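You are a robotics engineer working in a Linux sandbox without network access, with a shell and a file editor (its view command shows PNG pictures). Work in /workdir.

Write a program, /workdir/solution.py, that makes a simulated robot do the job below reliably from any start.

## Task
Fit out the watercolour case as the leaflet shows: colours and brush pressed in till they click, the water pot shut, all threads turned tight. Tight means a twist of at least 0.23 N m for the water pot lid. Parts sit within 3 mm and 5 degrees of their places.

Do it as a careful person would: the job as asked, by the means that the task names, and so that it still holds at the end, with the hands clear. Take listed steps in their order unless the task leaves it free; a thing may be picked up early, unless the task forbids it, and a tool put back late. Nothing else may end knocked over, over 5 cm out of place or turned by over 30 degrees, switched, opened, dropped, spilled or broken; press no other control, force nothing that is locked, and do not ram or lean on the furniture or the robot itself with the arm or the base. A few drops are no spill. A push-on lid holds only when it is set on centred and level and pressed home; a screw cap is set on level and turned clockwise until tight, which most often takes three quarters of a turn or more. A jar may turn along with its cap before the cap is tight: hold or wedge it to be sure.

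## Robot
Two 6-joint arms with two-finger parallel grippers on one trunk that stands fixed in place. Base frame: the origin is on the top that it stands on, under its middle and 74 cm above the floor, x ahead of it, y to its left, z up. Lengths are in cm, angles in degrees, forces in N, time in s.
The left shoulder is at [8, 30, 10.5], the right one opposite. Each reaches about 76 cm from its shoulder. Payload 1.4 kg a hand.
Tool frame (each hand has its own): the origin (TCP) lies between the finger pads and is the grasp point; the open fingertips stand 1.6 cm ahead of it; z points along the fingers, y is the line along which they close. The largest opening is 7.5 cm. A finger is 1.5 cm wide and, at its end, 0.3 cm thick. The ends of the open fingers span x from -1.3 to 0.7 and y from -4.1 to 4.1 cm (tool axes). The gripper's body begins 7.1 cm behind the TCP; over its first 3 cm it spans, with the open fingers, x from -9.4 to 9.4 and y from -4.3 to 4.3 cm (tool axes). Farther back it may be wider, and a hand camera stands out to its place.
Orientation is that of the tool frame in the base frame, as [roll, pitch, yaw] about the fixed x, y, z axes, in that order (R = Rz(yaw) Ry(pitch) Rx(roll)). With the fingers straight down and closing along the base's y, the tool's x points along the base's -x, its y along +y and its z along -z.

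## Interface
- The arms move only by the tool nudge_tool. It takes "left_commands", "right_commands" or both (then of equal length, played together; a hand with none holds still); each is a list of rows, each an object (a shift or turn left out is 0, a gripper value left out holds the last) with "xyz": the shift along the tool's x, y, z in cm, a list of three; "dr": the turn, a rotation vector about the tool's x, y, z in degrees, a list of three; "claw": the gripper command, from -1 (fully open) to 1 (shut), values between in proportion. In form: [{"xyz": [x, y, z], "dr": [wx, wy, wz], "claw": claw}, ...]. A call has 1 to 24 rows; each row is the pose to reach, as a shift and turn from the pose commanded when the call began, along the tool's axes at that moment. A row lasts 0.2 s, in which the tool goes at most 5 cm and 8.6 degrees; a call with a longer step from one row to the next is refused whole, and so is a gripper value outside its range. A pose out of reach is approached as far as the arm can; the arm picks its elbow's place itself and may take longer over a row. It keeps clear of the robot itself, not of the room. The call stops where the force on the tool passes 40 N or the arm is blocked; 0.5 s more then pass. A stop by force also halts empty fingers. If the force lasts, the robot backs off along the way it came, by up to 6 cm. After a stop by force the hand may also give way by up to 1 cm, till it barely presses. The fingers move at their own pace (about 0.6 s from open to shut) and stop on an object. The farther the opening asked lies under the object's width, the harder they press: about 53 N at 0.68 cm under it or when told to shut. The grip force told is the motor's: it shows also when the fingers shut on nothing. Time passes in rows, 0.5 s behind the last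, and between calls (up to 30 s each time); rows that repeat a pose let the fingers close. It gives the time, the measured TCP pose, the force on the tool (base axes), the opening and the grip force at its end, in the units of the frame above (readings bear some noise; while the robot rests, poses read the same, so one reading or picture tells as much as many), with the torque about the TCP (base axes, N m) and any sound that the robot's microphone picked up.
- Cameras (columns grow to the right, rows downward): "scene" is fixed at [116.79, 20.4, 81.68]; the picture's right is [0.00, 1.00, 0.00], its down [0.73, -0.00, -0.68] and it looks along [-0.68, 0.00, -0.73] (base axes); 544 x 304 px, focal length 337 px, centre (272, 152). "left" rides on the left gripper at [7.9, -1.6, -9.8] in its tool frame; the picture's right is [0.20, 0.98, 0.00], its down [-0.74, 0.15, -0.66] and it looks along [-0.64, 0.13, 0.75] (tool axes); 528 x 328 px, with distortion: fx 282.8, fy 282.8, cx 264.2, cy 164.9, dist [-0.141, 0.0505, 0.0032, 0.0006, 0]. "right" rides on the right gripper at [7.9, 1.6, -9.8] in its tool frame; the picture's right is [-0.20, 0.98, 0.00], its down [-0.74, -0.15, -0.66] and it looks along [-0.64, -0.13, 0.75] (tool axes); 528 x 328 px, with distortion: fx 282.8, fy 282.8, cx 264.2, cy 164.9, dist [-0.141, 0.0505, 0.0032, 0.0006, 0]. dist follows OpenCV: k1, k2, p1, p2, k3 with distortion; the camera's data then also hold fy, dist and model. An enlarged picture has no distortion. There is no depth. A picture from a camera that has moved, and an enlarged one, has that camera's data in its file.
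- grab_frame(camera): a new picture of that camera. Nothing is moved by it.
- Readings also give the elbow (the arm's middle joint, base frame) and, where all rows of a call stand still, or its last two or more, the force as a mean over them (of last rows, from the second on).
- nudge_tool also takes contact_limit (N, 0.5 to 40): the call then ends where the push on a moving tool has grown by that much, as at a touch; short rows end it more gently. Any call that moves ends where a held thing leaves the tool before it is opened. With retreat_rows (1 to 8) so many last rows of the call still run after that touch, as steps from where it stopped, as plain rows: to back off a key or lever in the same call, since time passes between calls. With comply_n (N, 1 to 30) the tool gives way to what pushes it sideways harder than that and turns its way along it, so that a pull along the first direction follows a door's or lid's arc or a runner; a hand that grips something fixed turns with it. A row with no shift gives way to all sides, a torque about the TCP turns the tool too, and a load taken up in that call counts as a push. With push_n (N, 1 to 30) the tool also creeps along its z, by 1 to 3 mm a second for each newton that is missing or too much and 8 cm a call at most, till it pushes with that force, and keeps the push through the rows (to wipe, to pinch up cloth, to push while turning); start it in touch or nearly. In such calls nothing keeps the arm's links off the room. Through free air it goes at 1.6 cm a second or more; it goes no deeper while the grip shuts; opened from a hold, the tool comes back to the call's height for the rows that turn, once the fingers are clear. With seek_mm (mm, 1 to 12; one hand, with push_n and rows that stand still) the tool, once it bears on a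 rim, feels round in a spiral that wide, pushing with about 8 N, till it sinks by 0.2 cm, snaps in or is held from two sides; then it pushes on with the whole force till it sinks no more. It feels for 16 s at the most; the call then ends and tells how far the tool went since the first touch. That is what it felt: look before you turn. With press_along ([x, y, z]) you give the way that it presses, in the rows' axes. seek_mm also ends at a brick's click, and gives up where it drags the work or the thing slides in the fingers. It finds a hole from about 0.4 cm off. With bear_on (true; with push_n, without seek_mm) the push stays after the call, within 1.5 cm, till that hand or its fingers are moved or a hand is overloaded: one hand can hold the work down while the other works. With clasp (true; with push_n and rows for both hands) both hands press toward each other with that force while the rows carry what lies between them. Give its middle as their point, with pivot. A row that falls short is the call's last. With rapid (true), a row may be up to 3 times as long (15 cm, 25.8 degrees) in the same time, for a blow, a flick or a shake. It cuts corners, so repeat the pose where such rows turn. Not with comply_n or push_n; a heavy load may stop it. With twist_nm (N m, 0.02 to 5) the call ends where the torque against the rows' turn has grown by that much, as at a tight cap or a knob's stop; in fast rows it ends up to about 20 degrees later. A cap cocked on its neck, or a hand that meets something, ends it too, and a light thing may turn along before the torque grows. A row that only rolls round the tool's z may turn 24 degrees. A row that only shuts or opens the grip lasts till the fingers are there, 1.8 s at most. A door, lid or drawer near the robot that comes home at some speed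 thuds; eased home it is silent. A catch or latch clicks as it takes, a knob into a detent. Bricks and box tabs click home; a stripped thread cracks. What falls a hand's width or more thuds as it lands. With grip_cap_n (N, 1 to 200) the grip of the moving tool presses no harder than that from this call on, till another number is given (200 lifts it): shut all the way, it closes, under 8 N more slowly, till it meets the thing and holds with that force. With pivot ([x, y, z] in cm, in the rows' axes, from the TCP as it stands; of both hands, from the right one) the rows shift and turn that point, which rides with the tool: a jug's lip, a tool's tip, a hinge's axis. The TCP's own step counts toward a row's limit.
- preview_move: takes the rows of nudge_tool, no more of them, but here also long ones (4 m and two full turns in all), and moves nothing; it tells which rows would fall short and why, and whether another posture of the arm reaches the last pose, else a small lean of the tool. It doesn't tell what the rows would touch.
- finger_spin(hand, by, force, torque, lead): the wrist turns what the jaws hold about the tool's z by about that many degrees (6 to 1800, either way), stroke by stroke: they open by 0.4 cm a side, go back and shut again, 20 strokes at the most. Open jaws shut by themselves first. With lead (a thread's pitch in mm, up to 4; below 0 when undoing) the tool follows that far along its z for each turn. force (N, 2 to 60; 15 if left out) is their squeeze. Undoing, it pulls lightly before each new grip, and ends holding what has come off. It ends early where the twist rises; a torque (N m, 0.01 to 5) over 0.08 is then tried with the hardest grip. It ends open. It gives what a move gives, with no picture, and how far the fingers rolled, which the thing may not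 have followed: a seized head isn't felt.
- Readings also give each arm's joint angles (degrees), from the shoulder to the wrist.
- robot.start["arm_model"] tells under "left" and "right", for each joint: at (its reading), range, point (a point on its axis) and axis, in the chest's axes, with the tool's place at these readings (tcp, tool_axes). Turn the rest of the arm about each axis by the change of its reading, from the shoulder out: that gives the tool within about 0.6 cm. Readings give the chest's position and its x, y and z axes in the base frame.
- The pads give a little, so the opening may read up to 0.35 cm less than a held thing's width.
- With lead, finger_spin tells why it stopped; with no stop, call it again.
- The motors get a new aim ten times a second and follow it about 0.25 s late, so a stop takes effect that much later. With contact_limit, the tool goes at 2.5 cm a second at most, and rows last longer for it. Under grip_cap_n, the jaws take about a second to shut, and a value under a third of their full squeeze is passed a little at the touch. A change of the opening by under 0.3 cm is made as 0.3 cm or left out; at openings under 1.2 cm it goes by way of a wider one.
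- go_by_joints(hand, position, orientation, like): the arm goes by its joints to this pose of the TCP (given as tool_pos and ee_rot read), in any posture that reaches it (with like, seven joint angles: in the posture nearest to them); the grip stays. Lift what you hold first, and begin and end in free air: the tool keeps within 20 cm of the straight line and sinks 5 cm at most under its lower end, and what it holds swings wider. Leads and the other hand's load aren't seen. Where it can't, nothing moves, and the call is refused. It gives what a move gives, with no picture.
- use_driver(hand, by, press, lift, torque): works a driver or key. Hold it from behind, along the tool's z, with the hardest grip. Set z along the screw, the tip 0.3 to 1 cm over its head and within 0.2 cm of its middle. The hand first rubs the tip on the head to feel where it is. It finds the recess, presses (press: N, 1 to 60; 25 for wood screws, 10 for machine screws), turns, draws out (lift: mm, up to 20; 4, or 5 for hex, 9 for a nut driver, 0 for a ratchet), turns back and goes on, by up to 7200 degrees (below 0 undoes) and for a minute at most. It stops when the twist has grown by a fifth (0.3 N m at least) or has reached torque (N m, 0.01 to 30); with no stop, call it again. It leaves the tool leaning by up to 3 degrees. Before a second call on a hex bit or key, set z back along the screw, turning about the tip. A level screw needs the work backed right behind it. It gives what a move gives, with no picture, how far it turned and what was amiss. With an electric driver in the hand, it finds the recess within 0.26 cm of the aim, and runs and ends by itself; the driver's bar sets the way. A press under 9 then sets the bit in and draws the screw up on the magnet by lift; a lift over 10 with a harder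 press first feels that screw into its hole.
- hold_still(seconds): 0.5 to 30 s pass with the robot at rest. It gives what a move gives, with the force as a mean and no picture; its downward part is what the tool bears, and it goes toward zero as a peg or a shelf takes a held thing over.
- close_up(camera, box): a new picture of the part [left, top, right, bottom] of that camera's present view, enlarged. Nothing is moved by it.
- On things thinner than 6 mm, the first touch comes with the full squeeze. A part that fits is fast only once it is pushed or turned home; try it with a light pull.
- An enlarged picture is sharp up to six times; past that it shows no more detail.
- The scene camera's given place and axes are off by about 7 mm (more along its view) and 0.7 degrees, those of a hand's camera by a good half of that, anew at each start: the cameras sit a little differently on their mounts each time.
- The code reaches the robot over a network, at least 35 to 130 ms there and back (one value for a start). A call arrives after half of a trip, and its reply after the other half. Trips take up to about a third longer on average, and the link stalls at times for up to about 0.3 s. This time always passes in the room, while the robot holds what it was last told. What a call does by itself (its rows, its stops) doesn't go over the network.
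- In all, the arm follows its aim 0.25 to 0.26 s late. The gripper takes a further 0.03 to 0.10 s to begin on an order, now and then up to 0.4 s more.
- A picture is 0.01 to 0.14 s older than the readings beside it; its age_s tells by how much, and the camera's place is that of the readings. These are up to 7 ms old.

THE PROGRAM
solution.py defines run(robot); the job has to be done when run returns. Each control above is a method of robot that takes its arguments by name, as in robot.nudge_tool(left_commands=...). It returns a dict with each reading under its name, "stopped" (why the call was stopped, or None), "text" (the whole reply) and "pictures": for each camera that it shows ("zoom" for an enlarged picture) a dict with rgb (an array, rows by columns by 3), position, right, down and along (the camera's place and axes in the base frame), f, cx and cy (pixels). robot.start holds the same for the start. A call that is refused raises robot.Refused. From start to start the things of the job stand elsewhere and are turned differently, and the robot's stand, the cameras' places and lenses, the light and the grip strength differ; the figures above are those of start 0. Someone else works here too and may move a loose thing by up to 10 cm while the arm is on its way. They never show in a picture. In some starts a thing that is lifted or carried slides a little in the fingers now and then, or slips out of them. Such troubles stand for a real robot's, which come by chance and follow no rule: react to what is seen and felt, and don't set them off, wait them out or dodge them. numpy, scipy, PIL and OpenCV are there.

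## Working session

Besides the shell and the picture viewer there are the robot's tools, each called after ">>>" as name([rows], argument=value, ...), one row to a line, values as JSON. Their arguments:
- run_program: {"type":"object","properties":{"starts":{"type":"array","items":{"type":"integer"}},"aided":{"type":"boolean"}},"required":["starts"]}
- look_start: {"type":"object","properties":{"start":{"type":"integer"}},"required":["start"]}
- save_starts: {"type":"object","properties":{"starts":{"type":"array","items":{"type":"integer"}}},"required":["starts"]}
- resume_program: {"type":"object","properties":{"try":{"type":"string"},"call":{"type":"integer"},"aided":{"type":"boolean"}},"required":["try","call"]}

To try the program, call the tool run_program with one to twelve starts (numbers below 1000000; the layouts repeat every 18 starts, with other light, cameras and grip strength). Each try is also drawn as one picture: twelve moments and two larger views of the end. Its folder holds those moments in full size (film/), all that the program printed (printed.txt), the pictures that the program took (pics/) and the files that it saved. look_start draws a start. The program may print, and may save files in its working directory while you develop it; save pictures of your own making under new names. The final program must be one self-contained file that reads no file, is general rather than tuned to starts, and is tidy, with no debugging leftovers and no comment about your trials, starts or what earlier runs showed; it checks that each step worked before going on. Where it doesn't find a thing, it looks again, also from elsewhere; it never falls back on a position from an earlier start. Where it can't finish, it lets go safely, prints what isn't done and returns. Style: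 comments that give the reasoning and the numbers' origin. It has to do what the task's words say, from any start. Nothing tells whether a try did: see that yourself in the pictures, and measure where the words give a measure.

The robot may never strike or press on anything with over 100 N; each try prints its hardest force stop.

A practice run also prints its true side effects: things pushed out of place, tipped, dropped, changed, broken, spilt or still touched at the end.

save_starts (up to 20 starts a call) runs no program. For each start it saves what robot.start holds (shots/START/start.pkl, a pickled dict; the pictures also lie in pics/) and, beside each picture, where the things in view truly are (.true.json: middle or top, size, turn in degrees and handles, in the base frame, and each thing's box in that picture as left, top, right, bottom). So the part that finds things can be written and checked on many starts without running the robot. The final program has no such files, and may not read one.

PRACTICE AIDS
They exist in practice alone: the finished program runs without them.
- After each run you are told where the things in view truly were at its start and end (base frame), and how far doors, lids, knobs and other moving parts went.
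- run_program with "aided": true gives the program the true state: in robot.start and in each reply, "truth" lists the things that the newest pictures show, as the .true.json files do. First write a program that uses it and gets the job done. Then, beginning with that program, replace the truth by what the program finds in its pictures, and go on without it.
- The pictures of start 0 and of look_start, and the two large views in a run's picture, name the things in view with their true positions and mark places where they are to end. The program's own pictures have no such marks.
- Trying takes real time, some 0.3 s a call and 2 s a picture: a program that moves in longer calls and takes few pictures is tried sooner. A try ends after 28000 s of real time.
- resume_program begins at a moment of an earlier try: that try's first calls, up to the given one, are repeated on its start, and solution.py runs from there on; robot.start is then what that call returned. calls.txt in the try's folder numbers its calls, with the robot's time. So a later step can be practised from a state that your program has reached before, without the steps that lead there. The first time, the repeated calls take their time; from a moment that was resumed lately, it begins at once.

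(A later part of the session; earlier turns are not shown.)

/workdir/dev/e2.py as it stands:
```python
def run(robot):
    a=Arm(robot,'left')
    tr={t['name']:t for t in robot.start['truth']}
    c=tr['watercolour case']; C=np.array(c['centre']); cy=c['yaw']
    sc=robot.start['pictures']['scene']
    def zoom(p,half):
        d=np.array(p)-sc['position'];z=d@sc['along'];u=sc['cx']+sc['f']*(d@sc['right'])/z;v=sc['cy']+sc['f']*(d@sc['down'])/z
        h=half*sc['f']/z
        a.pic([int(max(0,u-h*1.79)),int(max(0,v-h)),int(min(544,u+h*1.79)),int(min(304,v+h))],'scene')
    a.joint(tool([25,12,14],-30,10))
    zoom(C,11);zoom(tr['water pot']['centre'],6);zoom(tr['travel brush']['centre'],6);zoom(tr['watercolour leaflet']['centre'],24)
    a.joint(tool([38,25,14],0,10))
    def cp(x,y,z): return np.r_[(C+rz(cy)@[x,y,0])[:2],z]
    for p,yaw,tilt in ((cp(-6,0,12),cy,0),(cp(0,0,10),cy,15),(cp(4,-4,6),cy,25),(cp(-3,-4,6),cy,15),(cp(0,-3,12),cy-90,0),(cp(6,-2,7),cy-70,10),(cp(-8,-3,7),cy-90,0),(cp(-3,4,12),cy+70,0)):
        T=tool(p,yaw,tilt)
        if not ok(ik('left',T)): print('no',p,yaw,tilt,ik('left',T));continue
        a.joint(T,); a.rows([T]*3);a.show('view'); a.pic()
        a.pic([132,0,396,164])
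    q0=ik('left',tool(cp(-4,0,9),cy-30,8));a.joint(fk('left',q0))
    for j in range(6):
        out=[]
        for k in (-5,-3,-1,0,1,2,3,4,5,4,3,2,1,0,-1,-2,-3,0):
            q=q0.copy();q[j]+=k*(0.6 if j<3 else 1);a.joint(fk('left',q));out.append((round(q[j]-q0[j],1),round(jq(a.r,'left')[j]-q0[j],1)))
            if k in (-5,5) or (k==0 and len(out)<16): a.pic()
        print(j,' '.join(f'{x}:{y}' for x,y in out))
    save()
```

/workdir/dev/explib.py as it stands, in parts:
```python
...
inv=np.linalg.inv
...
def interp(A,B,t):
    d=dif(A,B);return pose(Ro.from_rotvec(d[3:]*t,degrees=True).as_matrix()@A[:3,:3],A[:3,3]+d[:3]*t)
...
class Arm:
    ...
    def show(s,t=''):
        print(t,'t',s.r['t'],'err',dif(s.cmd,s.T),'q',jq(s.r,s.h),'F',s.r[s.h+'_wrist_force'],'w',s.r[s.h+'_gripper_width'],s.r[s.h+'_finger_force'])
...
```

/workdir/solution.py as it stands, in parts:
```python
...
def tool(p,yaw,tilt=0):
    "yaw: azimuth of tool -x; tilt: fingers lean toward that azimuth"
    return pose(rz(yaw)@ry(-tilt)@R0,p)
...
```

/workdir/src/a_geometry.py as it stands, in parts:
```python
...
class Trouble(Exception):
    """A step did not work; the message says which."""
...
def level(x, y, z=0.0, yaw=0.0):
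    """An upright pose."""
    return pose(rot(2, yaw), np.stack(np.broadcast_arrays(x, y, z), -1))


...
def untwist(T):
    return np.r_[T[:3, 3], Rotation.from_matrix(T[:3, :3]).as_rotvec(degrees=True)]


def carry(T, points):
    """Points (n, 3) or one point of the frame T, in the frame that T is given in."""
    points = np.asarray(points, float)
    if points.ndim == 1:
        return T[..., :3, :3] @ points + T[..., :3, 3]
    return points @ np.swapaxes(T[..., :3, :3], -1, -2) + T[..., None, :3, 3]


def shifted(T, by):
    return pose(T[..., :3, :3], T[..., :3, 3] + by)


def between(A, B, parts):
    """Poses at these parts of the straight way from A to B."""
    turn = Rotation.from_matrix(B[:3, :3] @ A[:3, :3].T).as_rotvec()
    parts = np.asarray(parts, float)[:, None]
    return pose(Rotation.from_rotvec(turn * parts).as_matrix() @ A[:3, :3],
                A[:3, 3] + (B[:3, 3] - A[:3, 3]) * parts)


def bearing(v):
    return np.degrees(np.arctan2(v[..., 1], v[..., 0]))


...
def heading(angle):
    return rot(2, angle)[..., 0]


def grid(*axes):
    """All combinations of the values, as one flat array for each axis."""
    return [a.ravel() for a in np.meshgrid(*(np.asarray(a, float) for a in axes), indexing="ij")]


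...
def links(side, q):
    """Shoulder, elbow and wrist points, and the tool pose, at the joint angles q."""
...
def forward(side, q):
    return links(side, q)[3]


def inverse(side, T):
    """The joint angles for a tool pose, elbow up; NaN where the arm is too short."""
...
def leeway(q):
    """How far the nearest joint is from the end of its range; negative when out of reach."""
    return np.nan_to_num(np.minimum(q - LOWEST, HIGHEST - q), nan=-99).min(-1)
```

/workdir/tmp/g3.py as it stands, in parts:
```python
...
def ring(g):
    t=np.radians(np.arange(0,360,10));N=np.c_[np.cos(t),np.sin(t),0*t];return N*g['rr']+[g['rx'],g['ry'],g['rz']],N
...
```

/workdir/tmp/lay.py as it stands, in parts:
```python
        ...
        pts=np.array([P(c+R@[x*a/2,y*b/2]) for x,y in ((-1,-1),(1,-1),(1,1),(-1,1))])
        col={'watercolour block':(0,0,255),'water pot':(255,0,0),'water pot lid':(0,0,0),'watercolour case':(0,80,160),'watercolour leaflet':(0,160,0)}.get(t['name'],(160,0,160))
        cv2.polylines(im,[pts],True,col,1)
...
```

View /workdir/tmp/a.png

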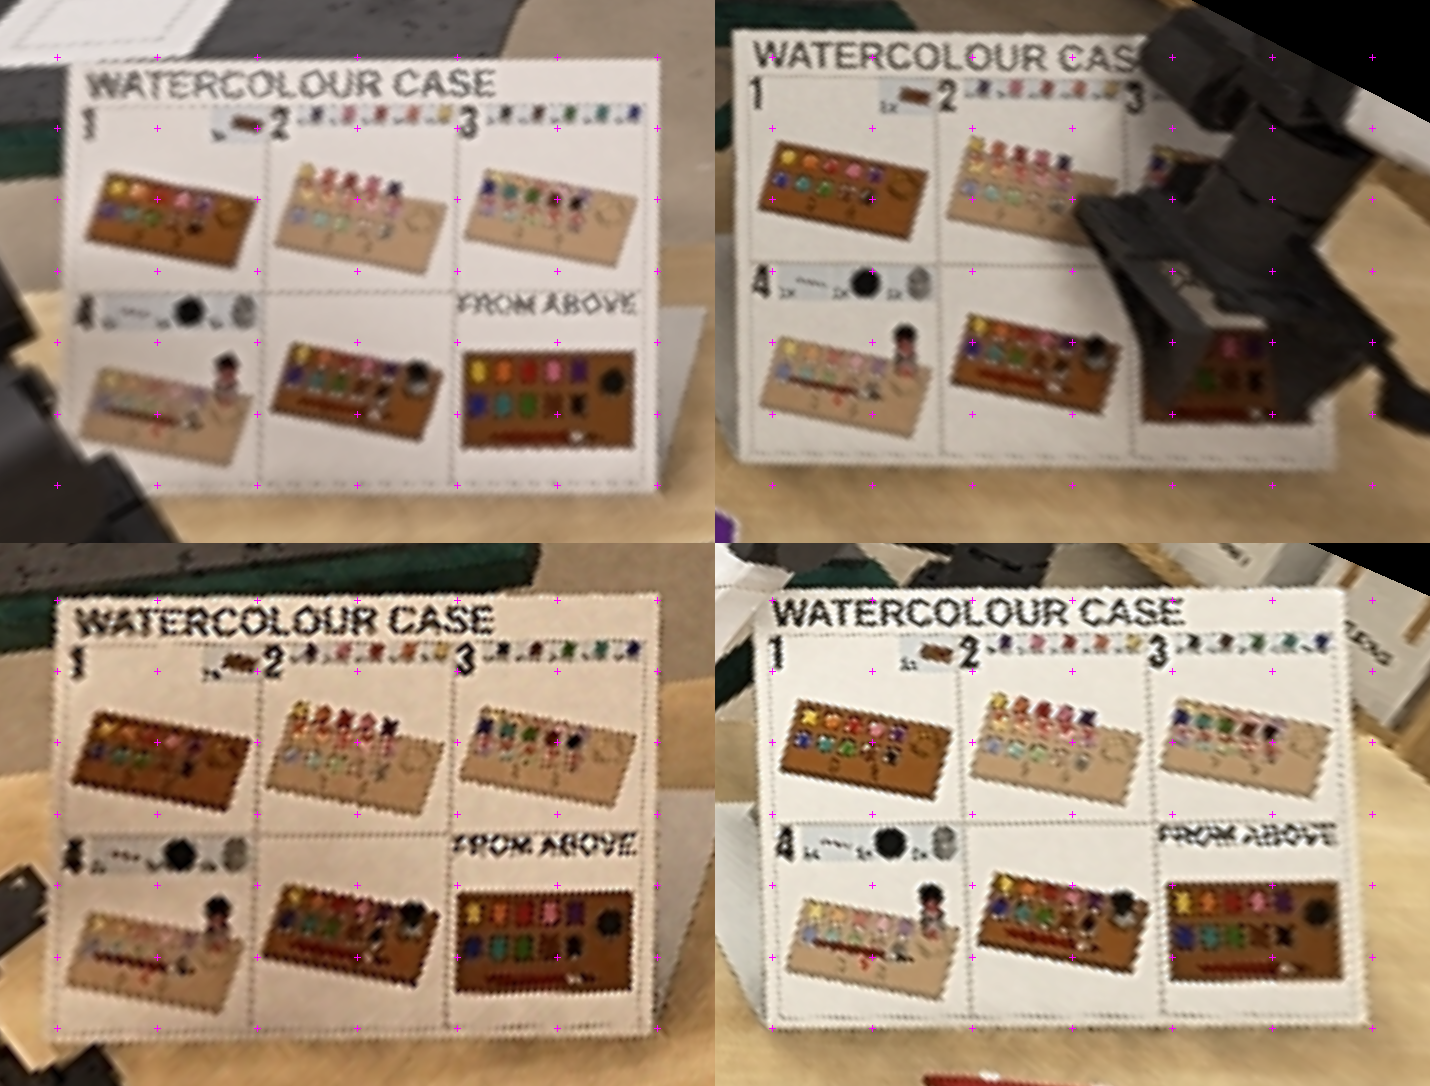

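```bash
cd /workdir; cat > src/b_things.py <<'E'


# ======================================================================================
# The things of the job. Sizes are measured in pictures of them. The case's frame lies on the
# table under the middle of its board, with x along its length toward the ring.
# ======================================================================================

COLOURS = ["yellow", "orange", "red", "pink", "purple", "blue", "teal", "green", "brown", "black"]
# The leaflet lists the back row, then the front row, each from the ring's end.
ORDER = COLOURS[4::-1] + COLOURS[:4:-1]
BOARD = np.array([27.0, 15.0, 1.6])
WELLS = {name: np.array([-10.9 + 3.9 * (i % 5), 4.4 - 5.2 * (i // 5), 1.2])
         for i, name in enumerate(COLOURS)}
LABEL = np.array([1.675, 2.58])  # the colour on a well's floor
BLOCK = np.array([2.2, 3.2, 1.6])
PAINT = np.array([1.8, 2.8])  # the colour on a block's white top
RING, RING_RADIUS, RING_TOP = np.array([10.1, 2.6, 1.6]), 2.45, 2.7
CLIPS, CLIP_TOP = np.array([[-4.3, -5.6, 0.0], [2.7, -5.6, 0.0]]), 3.0
POT_RADIUS, POT_HEIGHT = 2.0, 4.4
LID_RADIUS, LID_HEIGHT = 2.1, 1.4
# The brush's frame lies under its axis, halfway between the places that the clips take.
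BRUSH_RADIUS, BRUSH_ENDS, HANDLE_END = 0.6, (-8.0, 9.3), 4.5
BRUSH_SEAT, REST_HEIGHT = np.array([-0.8, -5.6, 1.95]), 1.2
LEAFLET, LEAFLET_LEAN, LEAFLET_FOOT = np.array([42.0, 30.0]), 28.0, 19.3


def solid(T, centre, half, radius=0.0, margin=0.0):
    """An obstacle: a box in the frame T whose upright edges are rounded by radius."""
    return inv(T @ pose(p=centre)), np.array(half, float), radius, margin


def solids_of(name, T):
    """The obstacles that stand for a thing at the pose T."""
    if name == "case":
        return [solid(T, UP * BOARD[2] / 2, BOARD / 2),
                solid(T, RING, (0, 0, RING_TOP - RING[2]), RING_RADIUS)] + [
                    solid(T, clip, (0.3, 0.85, CLIP_TOP)) for clip in CLIPS]
    if name == "leaflet":
        # It falls over at a touch and is only seen from afar, hence the margin.
        board = T @ pose(rot(0, -LEAFLET_LEAN))
        return [solid(board, UP * LEAFLET[1] / 2, (LEAFLET[0] / 2, 0.2, LEAFLET[1] / 2), 0, 1.5),
                solid(T, (0, LEAFLET_FOOT / 2, 0), (LEAFLET[0] / 2, LEAFLET_FOOT / 2, 0.4))]
    if name == "pot":
        return [solid(T, UP * POT_HEIGHT / 2, (0, 0, POT_HEIGHT / 2), POT_RADIUS)]
    if name == "lid":
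        return [solid(T, UP * LID_HEIGHT / 2, (0, 0, LID_HEIGHT / 2), LID_RADIUS)]
    if name == "brush":
        a, b = BRUSH_ENDS
        return [solid(T, ((a + b) / 2, 0, BRUSH_RADIUS), ((b - a) / 2, BRUSH_RADIUS, BRUSH_RADIUS))]
    if name == "rest":
        return [solid(T, (0, 0, 0.15), (4.1, 1.2, 0.15))] + [
            solid(T, (x, 0, 0.85), (0.6, 1.2, 0.85)) for x in (-3.5, 3.5)]
    return [solid(T, UP * BLOCK[2] / 2, BLOCK / 2)]


def balls_of(name):
    """Balls (x, y, z, radius) in a thing's frame that stand for it while it is carried."""
    if name == "brush":
        return np.array([[x, 0, BRUSH_RADIUS, BRUSH_RADIUS] for x in np.linspace(*BRUSH_ENDS, 12)])
    if name in ("pot", "lid"):
        return np.array([[*(1.5 * heading(a))[:2], 0.6, 0.6] for a in range(0, 360, 45)])
    return np.array([[x, y, 0.6, 0.6] for x in (-0.6, 0.6) for y in (-1.1, 0, 1.1)])
E
cat > src/e_plan.py <<'E'


# ======================================================================================
# Keeping clear: the robot keeps its arms off itself, but not off the room.
# ======================================================================================

CAMERA_IN_TOOL = {side: np.array([7.85, 1.6 * sign, -9.75]) for side, sign in MIRROR.items()}
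# Balls (x, thickness, z, radius) along the two edges of a finger, from pictures of the hand: it
# is a flat triangle, straight on the camera's side and spreading to x = -9.4 on the other.
FINGER = np.array([[0.45, 0.15, 1.3, 0.2], [0.45, 0.25, 0.3, 0.3], [0.4, 0.35, -0.8, 0.4],
                   [0.3, 0.55, -2.2, 0.6], [0.0, 0.9, -4.0, 1.0], [-0.3, 1.2, -6.0, 1.3],
                   [-0.3, 0.15, 1.3, 0.2], [-0.9, 0.25, 0.3, 0.3], [-1.5, 0.35, -0.8, 0.4],
                   [-2.4, 0.55, -2.2, 0.6], [-4.2, 0.9, -4.0, 1.0], [-6.0, 1.2, -5.8, 1.3],
                   [-8.2, 1.2, -6.5, 1.3]])
RAIL = np.array([[x, y, -8.5, 1.4] for x in (-7.5, -4, -0.5) for y in (-2.9, 2.9)])
MOTOR = np.array([[-4.4, 0, z, 3.2] for z in (-11, -14, -17, -20)])
# The robot's own fixed parts: the mast between the arms, and each arm's column and foot plate.
MAST = solid(pose(), (-1, 0, 40), (0, 0, 40), 6.0)
COLUMNS = {side: [solid(pose(), (*at[:2], 7), (0, 0, 7), 5.0),
                  solid(pose(), (*at[:2], 1), (3.6, 10, 1))] for side, at in WAIST.items()}


def hand_balls(side, opening):
    """Balls in the tool frame that cover a hand; the twelve at the fingers' ends come first."""
    fingers = np.concatenate([(FINGER + [0, opening / 2, 0, 0]) * [1, s, 1, 1] for s in (1, -1)])
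    fingers = fingers[np.argsort(fingers[:, 2] < -1, kind="stable")]
    camera = CAMERA_IN_TOOL[side]
    stalk = [[*(camera + k * (np.array([-2, 0, -13]) - camera)), r]
             for k, r in ((0, 1.6), (0.35, 1.0), (0.65, 1.0))]
    return np.concatenate([fingers, RAIL, MOTOR, stalk])


def arm_balls(side, q, balls):
    """Centres and radii of the hand's balls, then of nine along the arm, in the base frame."""
    shoulder, elbow, wrist, T = links(side, q)
    along = [elbow + k * (wrist - elbow) for k in (1, 0.8, 0.6, 0.4, 0.2, 0)]
    along += [shoulder + k * (elbow - shoulder) for k in (0.8, 0.6, 0.4)]
    return (np.concatenate([carry(T, balls[:, :3]), np.stack(along, -2)], -2),
            np.r_[balls[:, 3], 4.2, 4, 4, 4.5, 5, 5, 4, 4, 4])


def distance(points, obstacle):
    to_box, half, radius, margin = obstacle
    d = np.abs(carry(to_box, points)) - half
    across = np.hypot(np.maximum(d[..., 0], 0), np.maximum(d[..., 1], 0)) - radius
    across += np.minimum(np.maximum(d[..., 0], d[..., 1]), 0)
    return (np.hypot(np.maximum(across, 0), np.maximum(d[..., 2], 0))
            + np.minimum(np.maximum(across, d[..., 2]), 0) - margin)


class Space:
    """What one arm, with a given opening and load, has to keep clear of."""

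    def __init__(self, side, opening, obstacles, other_arm, load=None):
        self.side, self.obstacles, self.other_arm = side, obstacles, other_arm
        self.balls = hand_balls(side, opening)
        self.fine = 12  # the balls that do the work, and so may come close
        if load is not None:
            self.balls, self.fine = np.concatenate([load, self.balls]), 12 + len(load)

    def gaps(self, q):
        """For each posture, the clearance of the fingertips with the load, and of the rest."""
        q = np.atleast_2d(q)
        result = np.full((2, len(q)), -99.0)
        valid = np.flatnonzero(leeway(q) >= 0)
        for part in np.array_split(valid, len(valid) // 500 + 1) if len(valid) else ():
            points, radii = arm_balls(self.side, q[part], self.balls)
            gap = points[..., 2].copy()
            for obstacle in self.obstacles + [MAST]:
                gap = np.minimum(gap, distance(points, obstacle))
            for side, column in COLUMNS.items():
                n = len(self.balls) if side == self.side else len(radii)
                for obstacle in column:
                    gap[:, :n] = np.minimum(gap[:, :n], distance(points[:, :n], obstacle))
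            # Its own upper arm is in the way of the hand when the arm is folded.
            n = len(self.balls)
            own = norm(points[:, :n, None] - points[:, None, -3:], axis=-1).min(-1) - 3.5
            gap[:, :n] = np.minimum(gap[:, :n], own)
            centres, sizes = self.other_arm
            if norm(points[:, ::4, None] - centres[::3], axis=-1).min() < 30:
                gap = np.minimum(gap, (norm(points[:, :, None] - centres, axis=-1) - sizes).min(-1))
            gap -= radii
            result[:, part] = gap[:, :self.fine].min(1), gap[:, self.fine:].min(1)
        return result

    def gap(self, q):
        return self.gaps(q).min(0)

    def dense(self, corners):
        """A way through these postures, in steps of 3 degrees at the most."""
        way = [corners[0][None]]
        for a, b in zip(corners, corners[1:]):
            way.append(np.linspace(a, b, int(np.abs(b - a).max() / 3) + 2)[1:])
        return np.concatenate(way)

    def route(self, start, goal, margin):
        """A way between two postures that keeps the margin. Where an end of it lies closer to
        something than that, the way has to draw off from there steadily."""
        ends = np.array([start, goal])
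        tips, end_gaps = forward(self.side, ends)[:, :3, 3], self.gaps(ends)

        def clear(way):
            away = norm(forward(self.side, way)[:, None, :3, 3] - tips, axis=-1)
            need = (end_gaps[:, None] - 0.3 + 0.15 * away).min(-1)
            return (self.gaps(way) >= np.minimum(need, margin)).all()

        straight = self.dense([start, goal])
        arch = np.sin(np.linspace(0, np.pi, len(straight)))[:, None] ** 0.7 * UP
        for height in (0, 2, 4, 7, 11):
            way = inverse(self.side, shifted(forward(self.side, straight), height * arch))
            way = straight if height == 0 else self.dense(way) if leeway(way).min() > 0 else None
            if way is not None and clear(way):
                return way
        # Else two trees of postures grow toward each other. They stay between the waist angles
        # of the ends, give or take 30 degrees, and fold the arm rather than stretch it, since
        # furniture beside the table is not known.
        low = np.maximum(np.minimum(*ends) - [30, 50, 30, 60, 30, 60], LOWEST + 4)
        high = np.minimum(np.maximum(*ends) + [30, 5, 40, 30, 30, 60], HIGHEST - 4)
        rng = np.random.default_rng(0)
        trees, weight = ([[start]], [[goal]]), np.array([1, 1, 1, 0.6, 0.5, 0.3])

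        def grow(tree, toward, step):
            branch = tree[norm((np.array([b[-1] for b in tree]) - toward) * weight, axis=1).argmin()]
            move = toward - branch[-1]
            new = branch[-1] + move * min(1, step / max(norm(move * weight), 1e-6))
            if clear(self.dense([branch[-1], new])):
                tree.append(branch + [new])
                return True
            return False

        for turn in range(1500):
            one, other = trees[turn % 2], trees[1 - turn % 2]
            if grow(one, rng.uniform(low, high), rng.uniform(8, 30)) and grow(other, one[-1][-1], 999):
                corners, way = trees[0][-1] + trees[1][-1][-2::-1], [start]
                while len(corners) > 1:
                    far = next(k for k in range(len(corners) - 1, 0, -1)
                               if k == 1 or clear(self.dense([corners[0], corners[k]])))
                    corners = corners[far:]
                    way.append(corners[0])
                return self.dense(way)
        raise Trouble("no clear way for the arm")
E
cat > src/f_hand.py <<'E'


# ======================================================================================
# Moving a hand. The joints stop short of their aim by their friction, and the motors' readings
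# are off by some degrees; both are learnt while the program runs.
# ======================================================================================

def plain(values):
    return [float(v) for v in values]


class Hand:
    def __init__(self, robot, side):
        self.robot, self.side = robot, side
        self.errors = np.zeros(len(ERROR_SPREAD))
        # How far each joint trails its aim when it has moved up, and down.
        self.lag = np.array([[0.45, 1.35, 0.95, 1.35, 1.1, 0.9]] * 2)
        self.take(robot.start)
        self.aim = None
        self.grip = 1 - self.opening / 3.75

    def take(self, reply):
        """Note the readings of a reply."""
        self.reply = reply
        turn = Rotation.from_euler("xyz", reply[self.side + "_ee_rot"], degrees=True).as_matrix()
        self.read_pose = pose(turn, reply[self.side + "_tool_pos"])
        j, s = reply[self.side + "_joint angles"], MIRROR[self.side]
        self.read = np.array([s * j[0], j[1], j[3], j[4], s * (j[5] - 90), s * j[6]])
        fine = inverse(self.side, self.read_pose)  # the pose is told with more digits
        if np.abs(fine - self.read).max() < 0.2:
            self.read = fine
        self.opening = reply[self.side + "_gripper_width"]
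        return reply

    @property
    def q(self):
        """The true joint angles."""
        return self.read + joint_errors(self.side, self.read, self.errors)

    @property
    def pose(self):
        return forward(self.side, self.q)

    def reading_at(self, q):
        read = q - joint_errors(self.side, q, self.errors)
        return q - joint_errors(self.side, read, self.errors)

    def anchor(self):
        """Rows count from the commanded pose, which can't be read: set it to a known one."""
        T = self.read_pose
        angles = Rotation.from_matrix(T[:3, :3]).as_euler("xyz", degrees=True)
        self.take(self.robot.go_by_joints(hand=self.side, position=plain(T[:3, 3]), orientation=plain(angles),
                                          like=plain(self.reply[self.side + "_joint angles"])))
        self.aim = T

    def rows(self, poses):
        """Rows for nudge_tool that lead from the commanded pose through these."""
        steps = [untwist(inv(self.aim) @ T) for T in poses]
        return [{"xyz": plain(s[:3]), "dr": plain(s[3:]), "claw": float(self.grip)} for s in steps]

    def command(self, poses, **options):
        """Command these poses in turn; tells why it stopped, if it did."""
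        if self.aim is None:
            self.anchor()
        way = []
        for a, b in zip([self.aim, *poses], poses):
            step = untwist(inv(a) @ b)
            count = int(max(norm(step[:3]) / 4.9, norm(step[3:]) / 8.4)) + 1
            way += list(between(a, b, np.arange(1, count + 1) / count))
        for k in range(0, len(way), 24):
            part = way[k:k + 24]
            self.take(self.robot.nudge_tool(**{self.side + "_commands": self.rows(part)}, **options))
            self.aim = part[-1]
            if self.reply["stopped"]:
                self.aim = None
                return self.reply["stopped"]
        return None

    def follow(self, way, pace=1.0, **options):
        """Move through these true postures, each joint led by its lag."""
        way = self.reading_at(np.atleast_2d(way))
        poses = forward(self.side, np.concatenate([self.read[None], way]))
        cost = np.maximum(norm(np.diff(poses[:, :3, 3], axis=0), axis=1) / 3.6,
                          np.array([norm(untwist(inv(a) @ b)[3:]) for a, b in zip(poses, poses[1:])]) / 6.5)
        cost = np.r_[0, np.cumsum(cost / pace + 1e-6)]
        marks = np.linspace(0, cost[-1], int(cost[-1]) + 2)[1:]
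        way = np.stack([np.interp(marks, cost, np.r_[a, b]) for a, b in zip(self.read, way.T)], -1)
        at, lead, aims = self.read, np.zeros(6), []
        for q in way:
            moves = np.abs(q - at) > 0.08
            lead = np.where(moves, np.where(q > at, self.lag[0], -self.lag[1]), lead)
            at = np.where(moves, q, at)
            aims.append(np.clip(q + lead, LOWEST, HIGHEST))
        stopped = self.command(forward(self.side, np.array(aims + aims[-1:])), **options)
        self.lead = lead
        self.wanted = way[-1]
        return stopped

    def learn(self):
        """After a move through free air, take in by how much the joints missed."""
        miss = self.wanted - self.read
        self.lag[0] += np.where(self.lead > 0, 0.6 * np.clip(miss, -0.5, 0.5), 0)
        self.lag[1] -= np.where(self.lead < 0, 0.6 * np.clip(miss, -0.5, 0.5), 0)
        self.lag = np.clip(self.lag, 0.1, 3.0)

    def set_opening(self, opening, **options):
        self.grip = np.clip(1 - opening / 3.75, -1, 1)
        if self.aim is None:
            self.anchor()
        self.command([self.aim], **options)
E
cat > src/d_calib.py <<'E'


ERROR_SPREAD = np.ones(6)


def joint_errors(side, read, errors):
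    return errors[:6] + 0 * read
E
cat > dev/log.py <<'E'


import pickle, time
np.set_printoptions(precision=2, suppress=True, linewidth=170)
LOG = []
def slim(r): return {k: v for k, v in r.items() if k not in ('pictures', 'arm_model')}
def save(): pickle.dump(LOG, open('log.pkl', 'wb'))
E
cat > tmp/t2.py <<'E'
exec(''.join(open(f'src/{f}.py').read() for f in ('a_geometry','b_things','d_calib','e_plan','f_hand')))
import pickle
np.set_printoptions(precision=1,suppress=True,linewidth=170)
L=[l for l in pickle.load(open('runs/010_start0/log.pkl','rb')) if l[0]=='prev']
sp=Space('right',7.5,[],(np.array([[0,200,0.]]),np.array([1.])))
a=np.array([(sp.gaps(l[2])[1,0],'every row' in l[3]) for l in L])
print('ok',np.sort(a[a[:,1]>0,0]));print('bad',np.sort(a[a[:,1]==0,0]))
E
./py tmp/t2.py; python3 - <<'E'
import pickle
L=pickle.load(open('/workdir/runs/009_start0/log.pkl','rb'))
print([l[3]['text'] for l in L if l[0]=='move'][3])
E
```

```text
ok [0.7 1.4 1.7 1.7 1.9 2.4 2.7 2.8 2.8 2.8 2.8 2.8 2.8 2.8 2.8 2.8 2.8 2.8 2.8 2.8 2.8 2.8 2.8 2.8 2.8 2.8 2.8 3.2 3.4 3.6 3.6 3.6 3.6 3.6 3.6 3.6 3.6 3.6 3.8 3.8 3.8 3.8
 3.8 3.8 3.8 3.8 3.8 3.8]
bad [-5.  -4.1 -4.  -3.7 -3.6 -3.2 -3.2 -3.  -3.  -2.5 -2.5 -2.4 -2.2 -2.  -1.8 -1.8 -1.6 -1.6 -1.2 -1.2 -1.1 -1.1 -1.1 -0.7 -0.7 -0.4 -0.3 -0.3 -0.3 -0.2 -0.1  0.3  0.5
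  0.5  0.8  0.8  0.9  0.9  1.1  1.1  1.5  1.6]
t: 4.8
left_tool_pos: [41.95, 7.66, 8.56]
left_ee_rot: [-179.0, 1.2, 159.3]
left_wrist_force: [-9.1, 5.3, -3.4]
left_mean force: [-7.42, 4.54, -2.74]
left_moment: [-0.12, -0.04, -0.05]
left_gripper_width: 0.0
left_finger_force: 38.3
left_joint angles: [30.5, 46.5, 0.0, 48.1, 84.0, 89.2, 9.9]
left_elbow: [24.2, 19.31, 28.7]
right_tool_pos: [40.14, -29.25, 12.25]
right_ee_rot: [178.8, 0.0, -179.8]
right_wrist_force: [0.3, 0.1, 0.2]
right_mean force: [-0.04, -0.07, -0.4]
right_moment: [-0.03, 0.0, 0.0]
right_gripper_width: 7.49
right_finger_force: 0.1
right_joint angles: [0.6, 25.6, 0.0, 73.7, 80.7, 88.8, 0.4]
right_elbow: [19.41, -29.91, 34.31]
left joints allow a turn about the tool's z of: [130.0, -110.0]
chest position: [-0.0, -0.0, 10.5]
chest axes: [[1.0, 0.0, 0.0], [0.0, 1.0, 0.0], [0.0, 0.0, 1.0]]
```

```bash
cd /workdir; sed -i 's/(0, 0, 7), 5.0),/(0, 0, 7), 6.0),/' src/e_plan.py; cat > src/c1_view.py <<'E'


# ======================================================================================
# Seeing
# ======================================================================================

class View:
    """A picture with its camera, whose pose T is in the base frame."""

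    def __init__(self, picture):
        self.rgb = np.ascontiguousarray(picture["rgb"], np.float32)
        self.size = np.array(self.rgb.shape[1::-1])
        u, _, v = np.linalg.svd(np.array([picture["right"], picture["down"], picture["along"]]).T)
        self.T = pose(u @ v, picture["position"])
        self.f = np.array([picture["f"], picture.get("fy", picture["f"])])
        self.centre = np.array([picture["cx"], picture["cy"]]) - 0.5  # pixels count from their middle
        self.dist = np.array(picture.get("dist", [0] * 5), float)

    @property
    def eye(self):
        return self.T[:3, 3]

    def pixels(self, points):
        """Where points of the base frame show; far off the picture if they are out of sight."""
        p = (points - self.eye) @ self.T[:3, :3]
        depth = np.maximum(p[..., 2], 1e-3)
        x, y = p[..., 0] / depth, p[..., 1] / depth
        r = np.minimum(x * x + y * y, 2.5)  # the lens's polynomial holds only in its field
        k1, k2, p1, p2, k3 = self.dist
        g = 1 + r * (k1 + r * (k2 + r * k3))
        return np.stack([x * g + 2 * p1 * x * y + p2 * (r + 2 * x * x),
                         y * g + 2 * p2 * x * y + p1 * (r + 2 * y * y)], -1) * self.f + self.centre

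    def rays(self, pixels):
        K = np.array([[self.f[0], 0, self.centre[0]], [0, self.f[1], self.centre[1]], [0, 0, 1]])
        flat = cv2.undistortPointsIter(np.array(pixels, float).reshape(-1, 1, 2), K, self.dist, None,
                                       None, (cv2.TERM_CRITERIA_COUNT, 12, 0))[:, 0]
        return (np.c_[flat, np.ones(len(flat))] @ self.T[:3, :3].T).reshape(*np.shape(pixels)[:-1], 3)

    def on_plane(self, pixels, height):
        """The points at this height that the pixels show."""
        rays = self.rays(pixels)
        return self.eye + rays * ((height - self.eye[2]) / np.minimum(rays[..., 2:], -1e-3))

    def shows(self, points, border=0):
        at = self.pixels(points)
        return ((at >= border) & (at <= self.size - 1 - border)).all(-1)

    def sample(self, pixels, image=None):
        """The colours (or the values of another image) at these pixels; NaN off the picture."""
        image = self.rgb if image is None else image
        at = pixels.reshape(-1, 2).T[::-1]
        planes = [map_coordinates(plane, at, order=1, cval=np.nan)
                  for plane in np.moveaxis(np.atleast_3d(image), -1, 0)]
        return np.stack(planes, -1).reshape(pixels.shape[:-1] + image.shape[2:])

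    def scale(self, point):
        """Pixels per cm at a point, across the line of sight."""
        return self.f[0] / max((point - self.eye) @ self.T[:3, 2], 1.0)


def around(T, reach, step, turn=0, turn_step=1):
    """Upright poses on a grid round T."""
    span, turns = np.arange(-reach, reach + 1e-6, step), np.arange(-turn, turn + 1e-6, turn_step)
    x, y, yaw = grid(span, span, turns)
    return T @ level(x, y, 0, yaw)


def find_leaflet(view, guesses):
    """The leaflet's best pose near the guesses, and how well it matches (1 at best).

    It is white, with six pictures in two rows; the blue of a picture tells white from the wood
    of the table and from the printed case alike. Dark grey is left out, as the arms hide it."""
    printed = [(-13.8, 18.8, 0.15), (0, 18.0, 0.6), (13.3, 18.6, 0.6),
               (-13.8, 4.7, 0.6), (-0.4, 6.2, 0.15), (13.2, 6.1, 0.15)]  # across, up, blue
    marks = [(x + dx, z + dz, blue) for x, z, blue in printed for dx in (-3, 0, 3) for dz in (-0.9, 0.9)]
    marks += [(x, z, 1) for x in (-17, -11, -3, 3, 11, 17) for z in (0.9, 14.5)]
    marks += [(x, 24, 1) for x in (-17, -13, -9, -4, 4, 9, 13, 17)]
    marks += [(x, z, 1) for x, z in ((-3, 12), (3, 11), (-15, 10), (17, 11), (15, 28), (19, 28))]
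    marks += [(x, -2.0, 0.55) for x in (-17, -9, 0, 9, 17)]  # the table in front of it
    x, z, blue = np.array(marks).T
    points = np.c_[x, 0 * x, z] @ rot(0, -LEAFLET_LEAN).T
    points[:, 2] = np.maximum(points[:, 2], 0)
    blurred = cv2.GaussianBlur(view.rgb, (0, 0), 0.6 * view.scale(guesses[len(guesses) // 2][:3, 3]))
    plane = np.where((blurred.max(2) < 80) & (np.ptp(blurred, axis=2) < 16), np.nan, blurred[..., 2])

    def match(poses):
        seen = view.sample(view.pixels(carry(poses, points)), plane)
        known = ~np.isnan(seen)
        count, seen = known.sum(1, keepdims=True), np.nan_to_num(seen)
        a = (seen - seen.sum(1, keepdims=True) / np.maximum(count, 1)) * known
        b = (blue - (blue * known).sum(1, keepdims=True) / np.maximum(count, 1)) * known
        r = (a * b).sum(1) / np.sqrt(((a * a).sum(1) + 2e4) * ((b * b).sum(1) + 0.2))
        facing = ((poses[:, :3, 3] - view.eye) * (poses[:, :3, :3] @ rot(0, -LEAFLET_LEAN))[..., 1]).sum(1) > 0
        return r * facing * np.minimum(count[:, 0] / (0.6 * len(blue)), 1)

    scores = np.concatenate([match(part) for part in np.array_split(guesses, len(guesses) // 5000 + 1)])
    near = np.concatenate([around(guesses[k], 1.5, 0.5, 6, 2) for k in np.argsort(-scores)[:20]])
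    scores = match(near)
    return near[scores.argmax()], scores.max()
E
cat > dev/lib.py <<'E'
import glob,pickle,json,time,sys
exec(''.join(open(f).read() for f in sorted(glob.glob('/workdir/src/*.py'))))
np.set_printoptions(precision=2,suppress=True,linewidth=170)
def wr(im,f='tmp/a.png'): cv2.imwrite(f,np.ascontiguousarray(np.clip(im,0,255).astype(np.uint8)[...,::-1]))
def tile(ims,c):
    H=max(i.shape[0] for i in ims);W=max(i.shape[1] for i in ims)
    ims=[np.pad(i,((0,H-i.shape[0]),(0,W-i.shape[1]),(0,0))) for i in ims]
    ims+=[ims[0]*0]*(-len(ims)%c)
    return np.vstack([np.hstack(ims[i:i+c]) for i in range(0,len(ims),c)])
def things(s):
    d={}
    for c in ('scene','left','right'):
        for t in json.load(open(f'/workdir/shots/{s%18}/pics/000_{c}.true.json'))['things']:
            if 'size' in t: d.setdefault((t['name'],tuple(t['centre'])),t)
    return list(d.values())
def draw(im,v,P,col=(255,0,255),closed=True,k=1):
    cv2.polylines(im,[np.round(np.clip((v.pixels(P)+.5)*k-.5,-3000,3000)*8).astype(np.int32)],closed,col,1,cv2.LINE_AA,3)
E
cat > tmp/t3.py <<'E'
from dev.lib import *
ims=[]
for s in list(range(20))+[24,25,27]:
    st=pickle.load(open(f'shots/{s}/start.pkl','rb'));v=View(st['pictures']['scene'])
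    t0=time.time()
    x,y,a=grid(np.arange(0,90,2.),np.arange(-80,81,2.),np.arange(0,360,10))
    G=level(x,y,0,a);G=G[v.shows(G[:,:3,3]+UP*10)&(((G[:,:3,3]-v.eye)*G[:,:3,1]).sum(1)>-30)]
    T,sc=find_leaflet(v,G)
    t=[t for t in things(s) if 'leaflet' in t['name']]
    e=''
    if t: Tt=level(*t[0]['centre'][:2],0,t[0]['yaw'])@level(0,-9.65);e=untwist(inv(Tt)@T)[[0,1,5]]
    c=[t for t in things(s) if 'case' in t['name']][0]
    print(s,len(G),'%.2f %.1fs'%(sc,time.time()-t0),e,untwist(inv(level(*c['centre'][:2],0,c['yaw']))@T)[[0,1,5]],v.f,v.eye)
E
./py tmp/t3.py
```

```text
0 72633 0.92 0.6s [ 1.05 -0.56  1.  ] [ 6.2  20.56 -5.  ] [337.3 337.3] [116.79  20.4   81.68]
1 75818 0.94 0.5s  [-4.85 22.67 12.  ] [359.2 359.2] [ 73.54 -98.78  80.73]
2 68823 0.91 0.5s [0.63 2.26 0.  ] [ 2.71 24.25 19.  ] [417.6 417.6] [157.85  46.15  87.19]
3 73097 0.94 0.5s [ 0.41  0.29 -1.  ] [-3.33 24.04 -8.  ] [417.6 417.6] [  76.01 -174.14  109.73]
4 73528 0.93 0.5s  [10.53 24.82 10.  ] [335.4 335.4] [  68.31 -101.72   84.65]
5 73637 0.91 0.4s [ 1.38 -0.27  1.  ] [ 2.93 20.74 -4.  ] [417.6 417.6] [128.47  28.44 117.11]
6 51108 0.86 0.4s [-2.12  1.75 -1.  ] [-2.54 21.66 10.  ] [407. 407.] [-10.48  42.23  84.58]
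7 68165 0.68 0.5s [-18.02  14.17  -7.  ] [-35.1   32.73   2.  ] [417.6 417.6] [-17.04 -73.31 120.9 ]
8 49954 0.76 0.4s [0.29 6.1  4.  ] [ 4.33 35.35 13.  ] [417.6 417.6] [ 43.2  -80.27 100.2 ]
9 62944 0.92 0.4s [2.42 1.74 1.  ] [ 9.47 23.78  8.  ] [300. 300.] [ 31.05 -48.7   84.62]
10 56929 0.89 0.4s [3.06 0.14 1.  ] [-5.61 22.1   4.  ] [417.6 417.6] [-14.02  50.88  74.32]
11 76349 0.93 0.5s  [-6.81 21.65 -9.  ] [387.6 387.6] [  47.63 -113.03   68.32]
12 65016 0.91 0.4s [ 0.82  1.37 -1.  ] [ 21.88  21.71 -22.  ] [417.6 417.6] [154.92  29.94  95.28]
13 74084 0.90 0.5s  [ 4.76 22.98 -4.  ] [417.6 417.6] [  71.75 -121.39  110.48]
14 77792 0.94 0.4s  [-8.02 24.13 -6.  ] [400.5 400.5] [  47.67 -120.31   67.1 ]
15 48831 0.94 0.4s [1.18 0.63 1.  ] [ 14.04  18.94 -15.  ] [417.6 417.6] [ 27.84 -45.52  87.18]
16 54970 0.93 0.4s  [ 5.53 21.4  -0.  ] [382.8 382.8] [-30.41  -9.47  83.29]
17 65100 0.94 0.4s  [ 11.03  25.43 -16.  ] [417.6 417.6] [  31.27 -111.08  126.25]
18 64121 0.90 0.4s [-0.24  2.23 -3.  ] [ 5.21 23.48 -9.  ] [372.4 372.4] [129.51  17.19  63.83]
19 61429 0.91 0.4s  [-5.25 21.87 12.  ] [417.6 417.6] [-15.87  -2.42  94.09]
24 66388 0.86 0.5s [3.01 3.98 1.  ] [ 2.06 24.83 12.  ] [417.6 417.6] [-49.02  65.2   90.19]
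25 72529 0.76 0.5s [-4.31 -2.08  1.  ] [-19.01  18.84  10.  ] [417.6 417.6] [-54.39 111.74 100.15]
27 74163 0.92 0.5s [ 0.14 -0.46 -1.  ] [ 7.48 21.31  6.  ] [417.6 417.6] [133.33  74.85 106.5 ]
```

```bash
cd /workdir; cat > tmp/t4.py <<'E'
from dev.lib import *
out={}
for s in range(18):
    T=things(s);d={};bl=[]
    for t in T:
        n=t['name'];p=[*t['centre'][:2],t['yaw']]
        if 'block' in n: bl.append(p)
        else: d[{'watercolour case':'case','water pot':'pot','water pot lid':'lid','travel brush':'brush','brush rest':'rest','watercolour leaflet':'leaflet'}[n]]=p
    d['blocks']=bl;out[s]=d
    print(s,len(bl),[k for k in d if k!='blocks'])
open('dev/layouts.py','w').write('\nLAYOUTS='+repr(out)+'\n')
E
./py tmp/t4.py
cat > dev/e5.py <<'E'

def look_candidates(side, P, dists):
    az0 = bearing(P - WAIST[side])
    a, t, d = grid(np.arange(-100, 101, 25), [-20, 0, 15, 30, 45], dists); r = 0 * a
    a2, t2, r2, d2 = grid([-15, 0, 15], [30, 45, 60], [-90, -60, 60, 90], dists)
    a, t, r, d = (np.r_[u, v] for u, v in ((a, a2), (t, t2), (r, r2), (d, d2)))
    T = tool(np.zeros(3), az0 + a, t, r)
    ray = np.array([-0.39, -0.1 * MIRROR[side], 0.92])
    T[:, :3, 3] = P - (T[:, :3, :3] @ (CAMERA_IN_TOOL[side] + d[:, None] * ray)[..., None])[..., 0]
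    steep = np.degrees(np.arccos(-(T[:, :3, :3] @ ray)[:, 2]))
    return inverse(side, T), steep

def run(robot):
    tr = [t for t in robot.start['truth'] if t['name'] in ('watercolour case','water pot lid','water pot')]
    key = {'watercolour case':'case','water pot lid':'lid','water pot':'pot'}[tr[0]['name']]
    lay = min(LAYOUTS.values(), key=lambda l: norm(np.array(l[key][:2]) - tr[0]['centre'][:2]))
    P = {k: level(v[0], v[1], 0, v[2]) for k, v in lay.items() if k != 'blocks'}
    for i, v in enumerate(lay['blocks']): P['b%d' % i] = level(v[0], v[1], 0, v[2])
    P['brush'] = P['brush'] @ level(-0.65, 0, 1.2)
    v = View(robot.start['pictures']['scene'])
    LOG.append(('start', robot.start))
    if 'leaflet' in P: P['leaflet'] = P['leaflet'] @ level(0, -9.65)
    else: P['leaflet'] = find_leaflet(v, around(P['case'] @ level(5, 24), 16, 2, 30, 6))[0]
    LOG.append(('truth', P))
    zoom = 8 / v.scale(P['case'][:3, 3]); size = v.size / zoom
    n = np.ceil((v.size - 0.08 * size) / (0.92 * size)).astype(int)
    pts = v.pixels(np.array([T[:3, 3] for k, T in P.items()]))
    for x in np.linspace(0, v.size[0] - size[0], n[0]):
        for y in np.linspace(0, v.size[1] - size[1], n[1]):
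            if ((pts > [x, y]) & (pts < [x + size[0], y + size[1]])).all(1).any():
                r = robot.close_up(camera='scene', box=[int(x), int(y), int(x + size[0]), int(y + size[1])])
                LOG.append(('pic', 'scene', r['pictures']['zoom'], slim(r), 'tile'))
    print(list(slim(r)))
    hands = {s: Hand(robot, s) for s in MIRROR}
    side = min(MIRROR, key=lambda s: norm(P['case'][:3, 3] - WAIST[s])); h = hands[side]
    o = hands['left' if side == 'right' else 'right']
    sp = Space(side, 7.5, [s for k, T in P.items() for s in solids_of(k, T)], arm_balls(o.side, o.q, hand_balls(o.side, 7.5)))
    def go(q, tag):
        t0 = time.time(); way = sp.route(h.q, q, 3.0); t0 = time.time() - t0
        st = h.follow(way); miss = h.wanted - h.read; h.learn()
        r = robot.grab_frame(camera=side); LOG.append(('pic', side, r['pictures'][side], slim(r), tag, h.read, h.lead))
        if st or t0 > .5 or np.abs(miss).max() > 1.2: print(tag, len(way), '%.1fs' % t0, st, miss)
    try:
        Q, steep = look_candidates(side, carry(P['case'], [-3.1, 1.8, 1.2]), [20, 24, 28])
        Q = Q[(sp.gap(Q) > 3.5) & (steep < 48) & (leeway(Q) > 4)]
        done = [Q[norm(Q - np.median(Q, 0), axis=1).argmin()]]
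        for k in range(6): done.append(Q[norm((Q[:, None] - np.array(done)) * [2, 2, 2, 1, 1, .5], axis=2).min(1).argmax()])
        for q in done: go(q, 'case')
        for k in sorted(P, key=lambda k: bearing(P[k][:3, 3] - WAIST[side])):
            if k in ('case', 'leaflet', 'rest'): continue
            for dist in ([19, 22, 26], [19, 22]) if k in ('pot', 'lid', 'brush') else ([17, 19, 24],):
                Q, steep = look_candidates(side, carry(P[k], [0, 0, 3 if k == 'pot' else 1.5]), dist)
                cost = np.where((sp.gap(Q) > 2.5) & (leeway(Q) > 3), np.abs(steep - 25) + .1 * norm(Q - h.q, axis=1) + 100 * (norm(Q - h.q, axis=1) < 40) * (len(dist) == 2), np.inf)
                if np.isfinite(cost.min()): go(Q[cost.argmin()], k)
                else: print('no view', k)
    except Trouble as e: print(e)
    print(h.lag)
    save()
E
cat src/*.py dev/log.py dev/layouts.py dev/e5.py > solution.py
```

```text
0 10 ['case', 'pot', 'lid', 'brush', 'rest', 'leaflet']
1 10 ['case', 'pot', 'lid', 'brush']
2 9 ['case', 'pot', 'lid', 'brush', 'rest', 'leaflet']
3 10 ['case', 'pot', 'lid', 'brush', 'leaflet']
4 10 ['case', 'pot', 'lid', 'brush']
5 10 ['case', 'pot', 'lid', 'brush', 'rest', 'leaflet']
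6 9 ['case', 'pot', 'lid', 'brush', 'leaflet', 'rest']
7 10 ['case', 'pot', 'lid', 'brush', 'rest', 'leaflet']
8 10 ['case', 'pot', 'lid', 'brush', 'rest', 'leaflet']
9 10 ['case', 'pot', 'lid', 'brush', 'leaflet']
10 7 ['case', 'pot', 'lid', 'brush', 'rest', 'leaflet']
11 10 ['case', 'pot', 'lid', 'brush']
12 9 ['case', 'pot', 'lid', 'brush', 'rest', 'leaflet']
13 10 ['case', 'pot', 'lid', 'brush']
14 10 ['case', 'pot', 'lid', 'brush']
15 10 ['case', 'pot', 'lid', 'brush', 'leaflet', 'rest']
16 10 ['case', 'pot', 'lid', 'brush']
17 10 ['case', 'pot', 'lid', 'brush']
```

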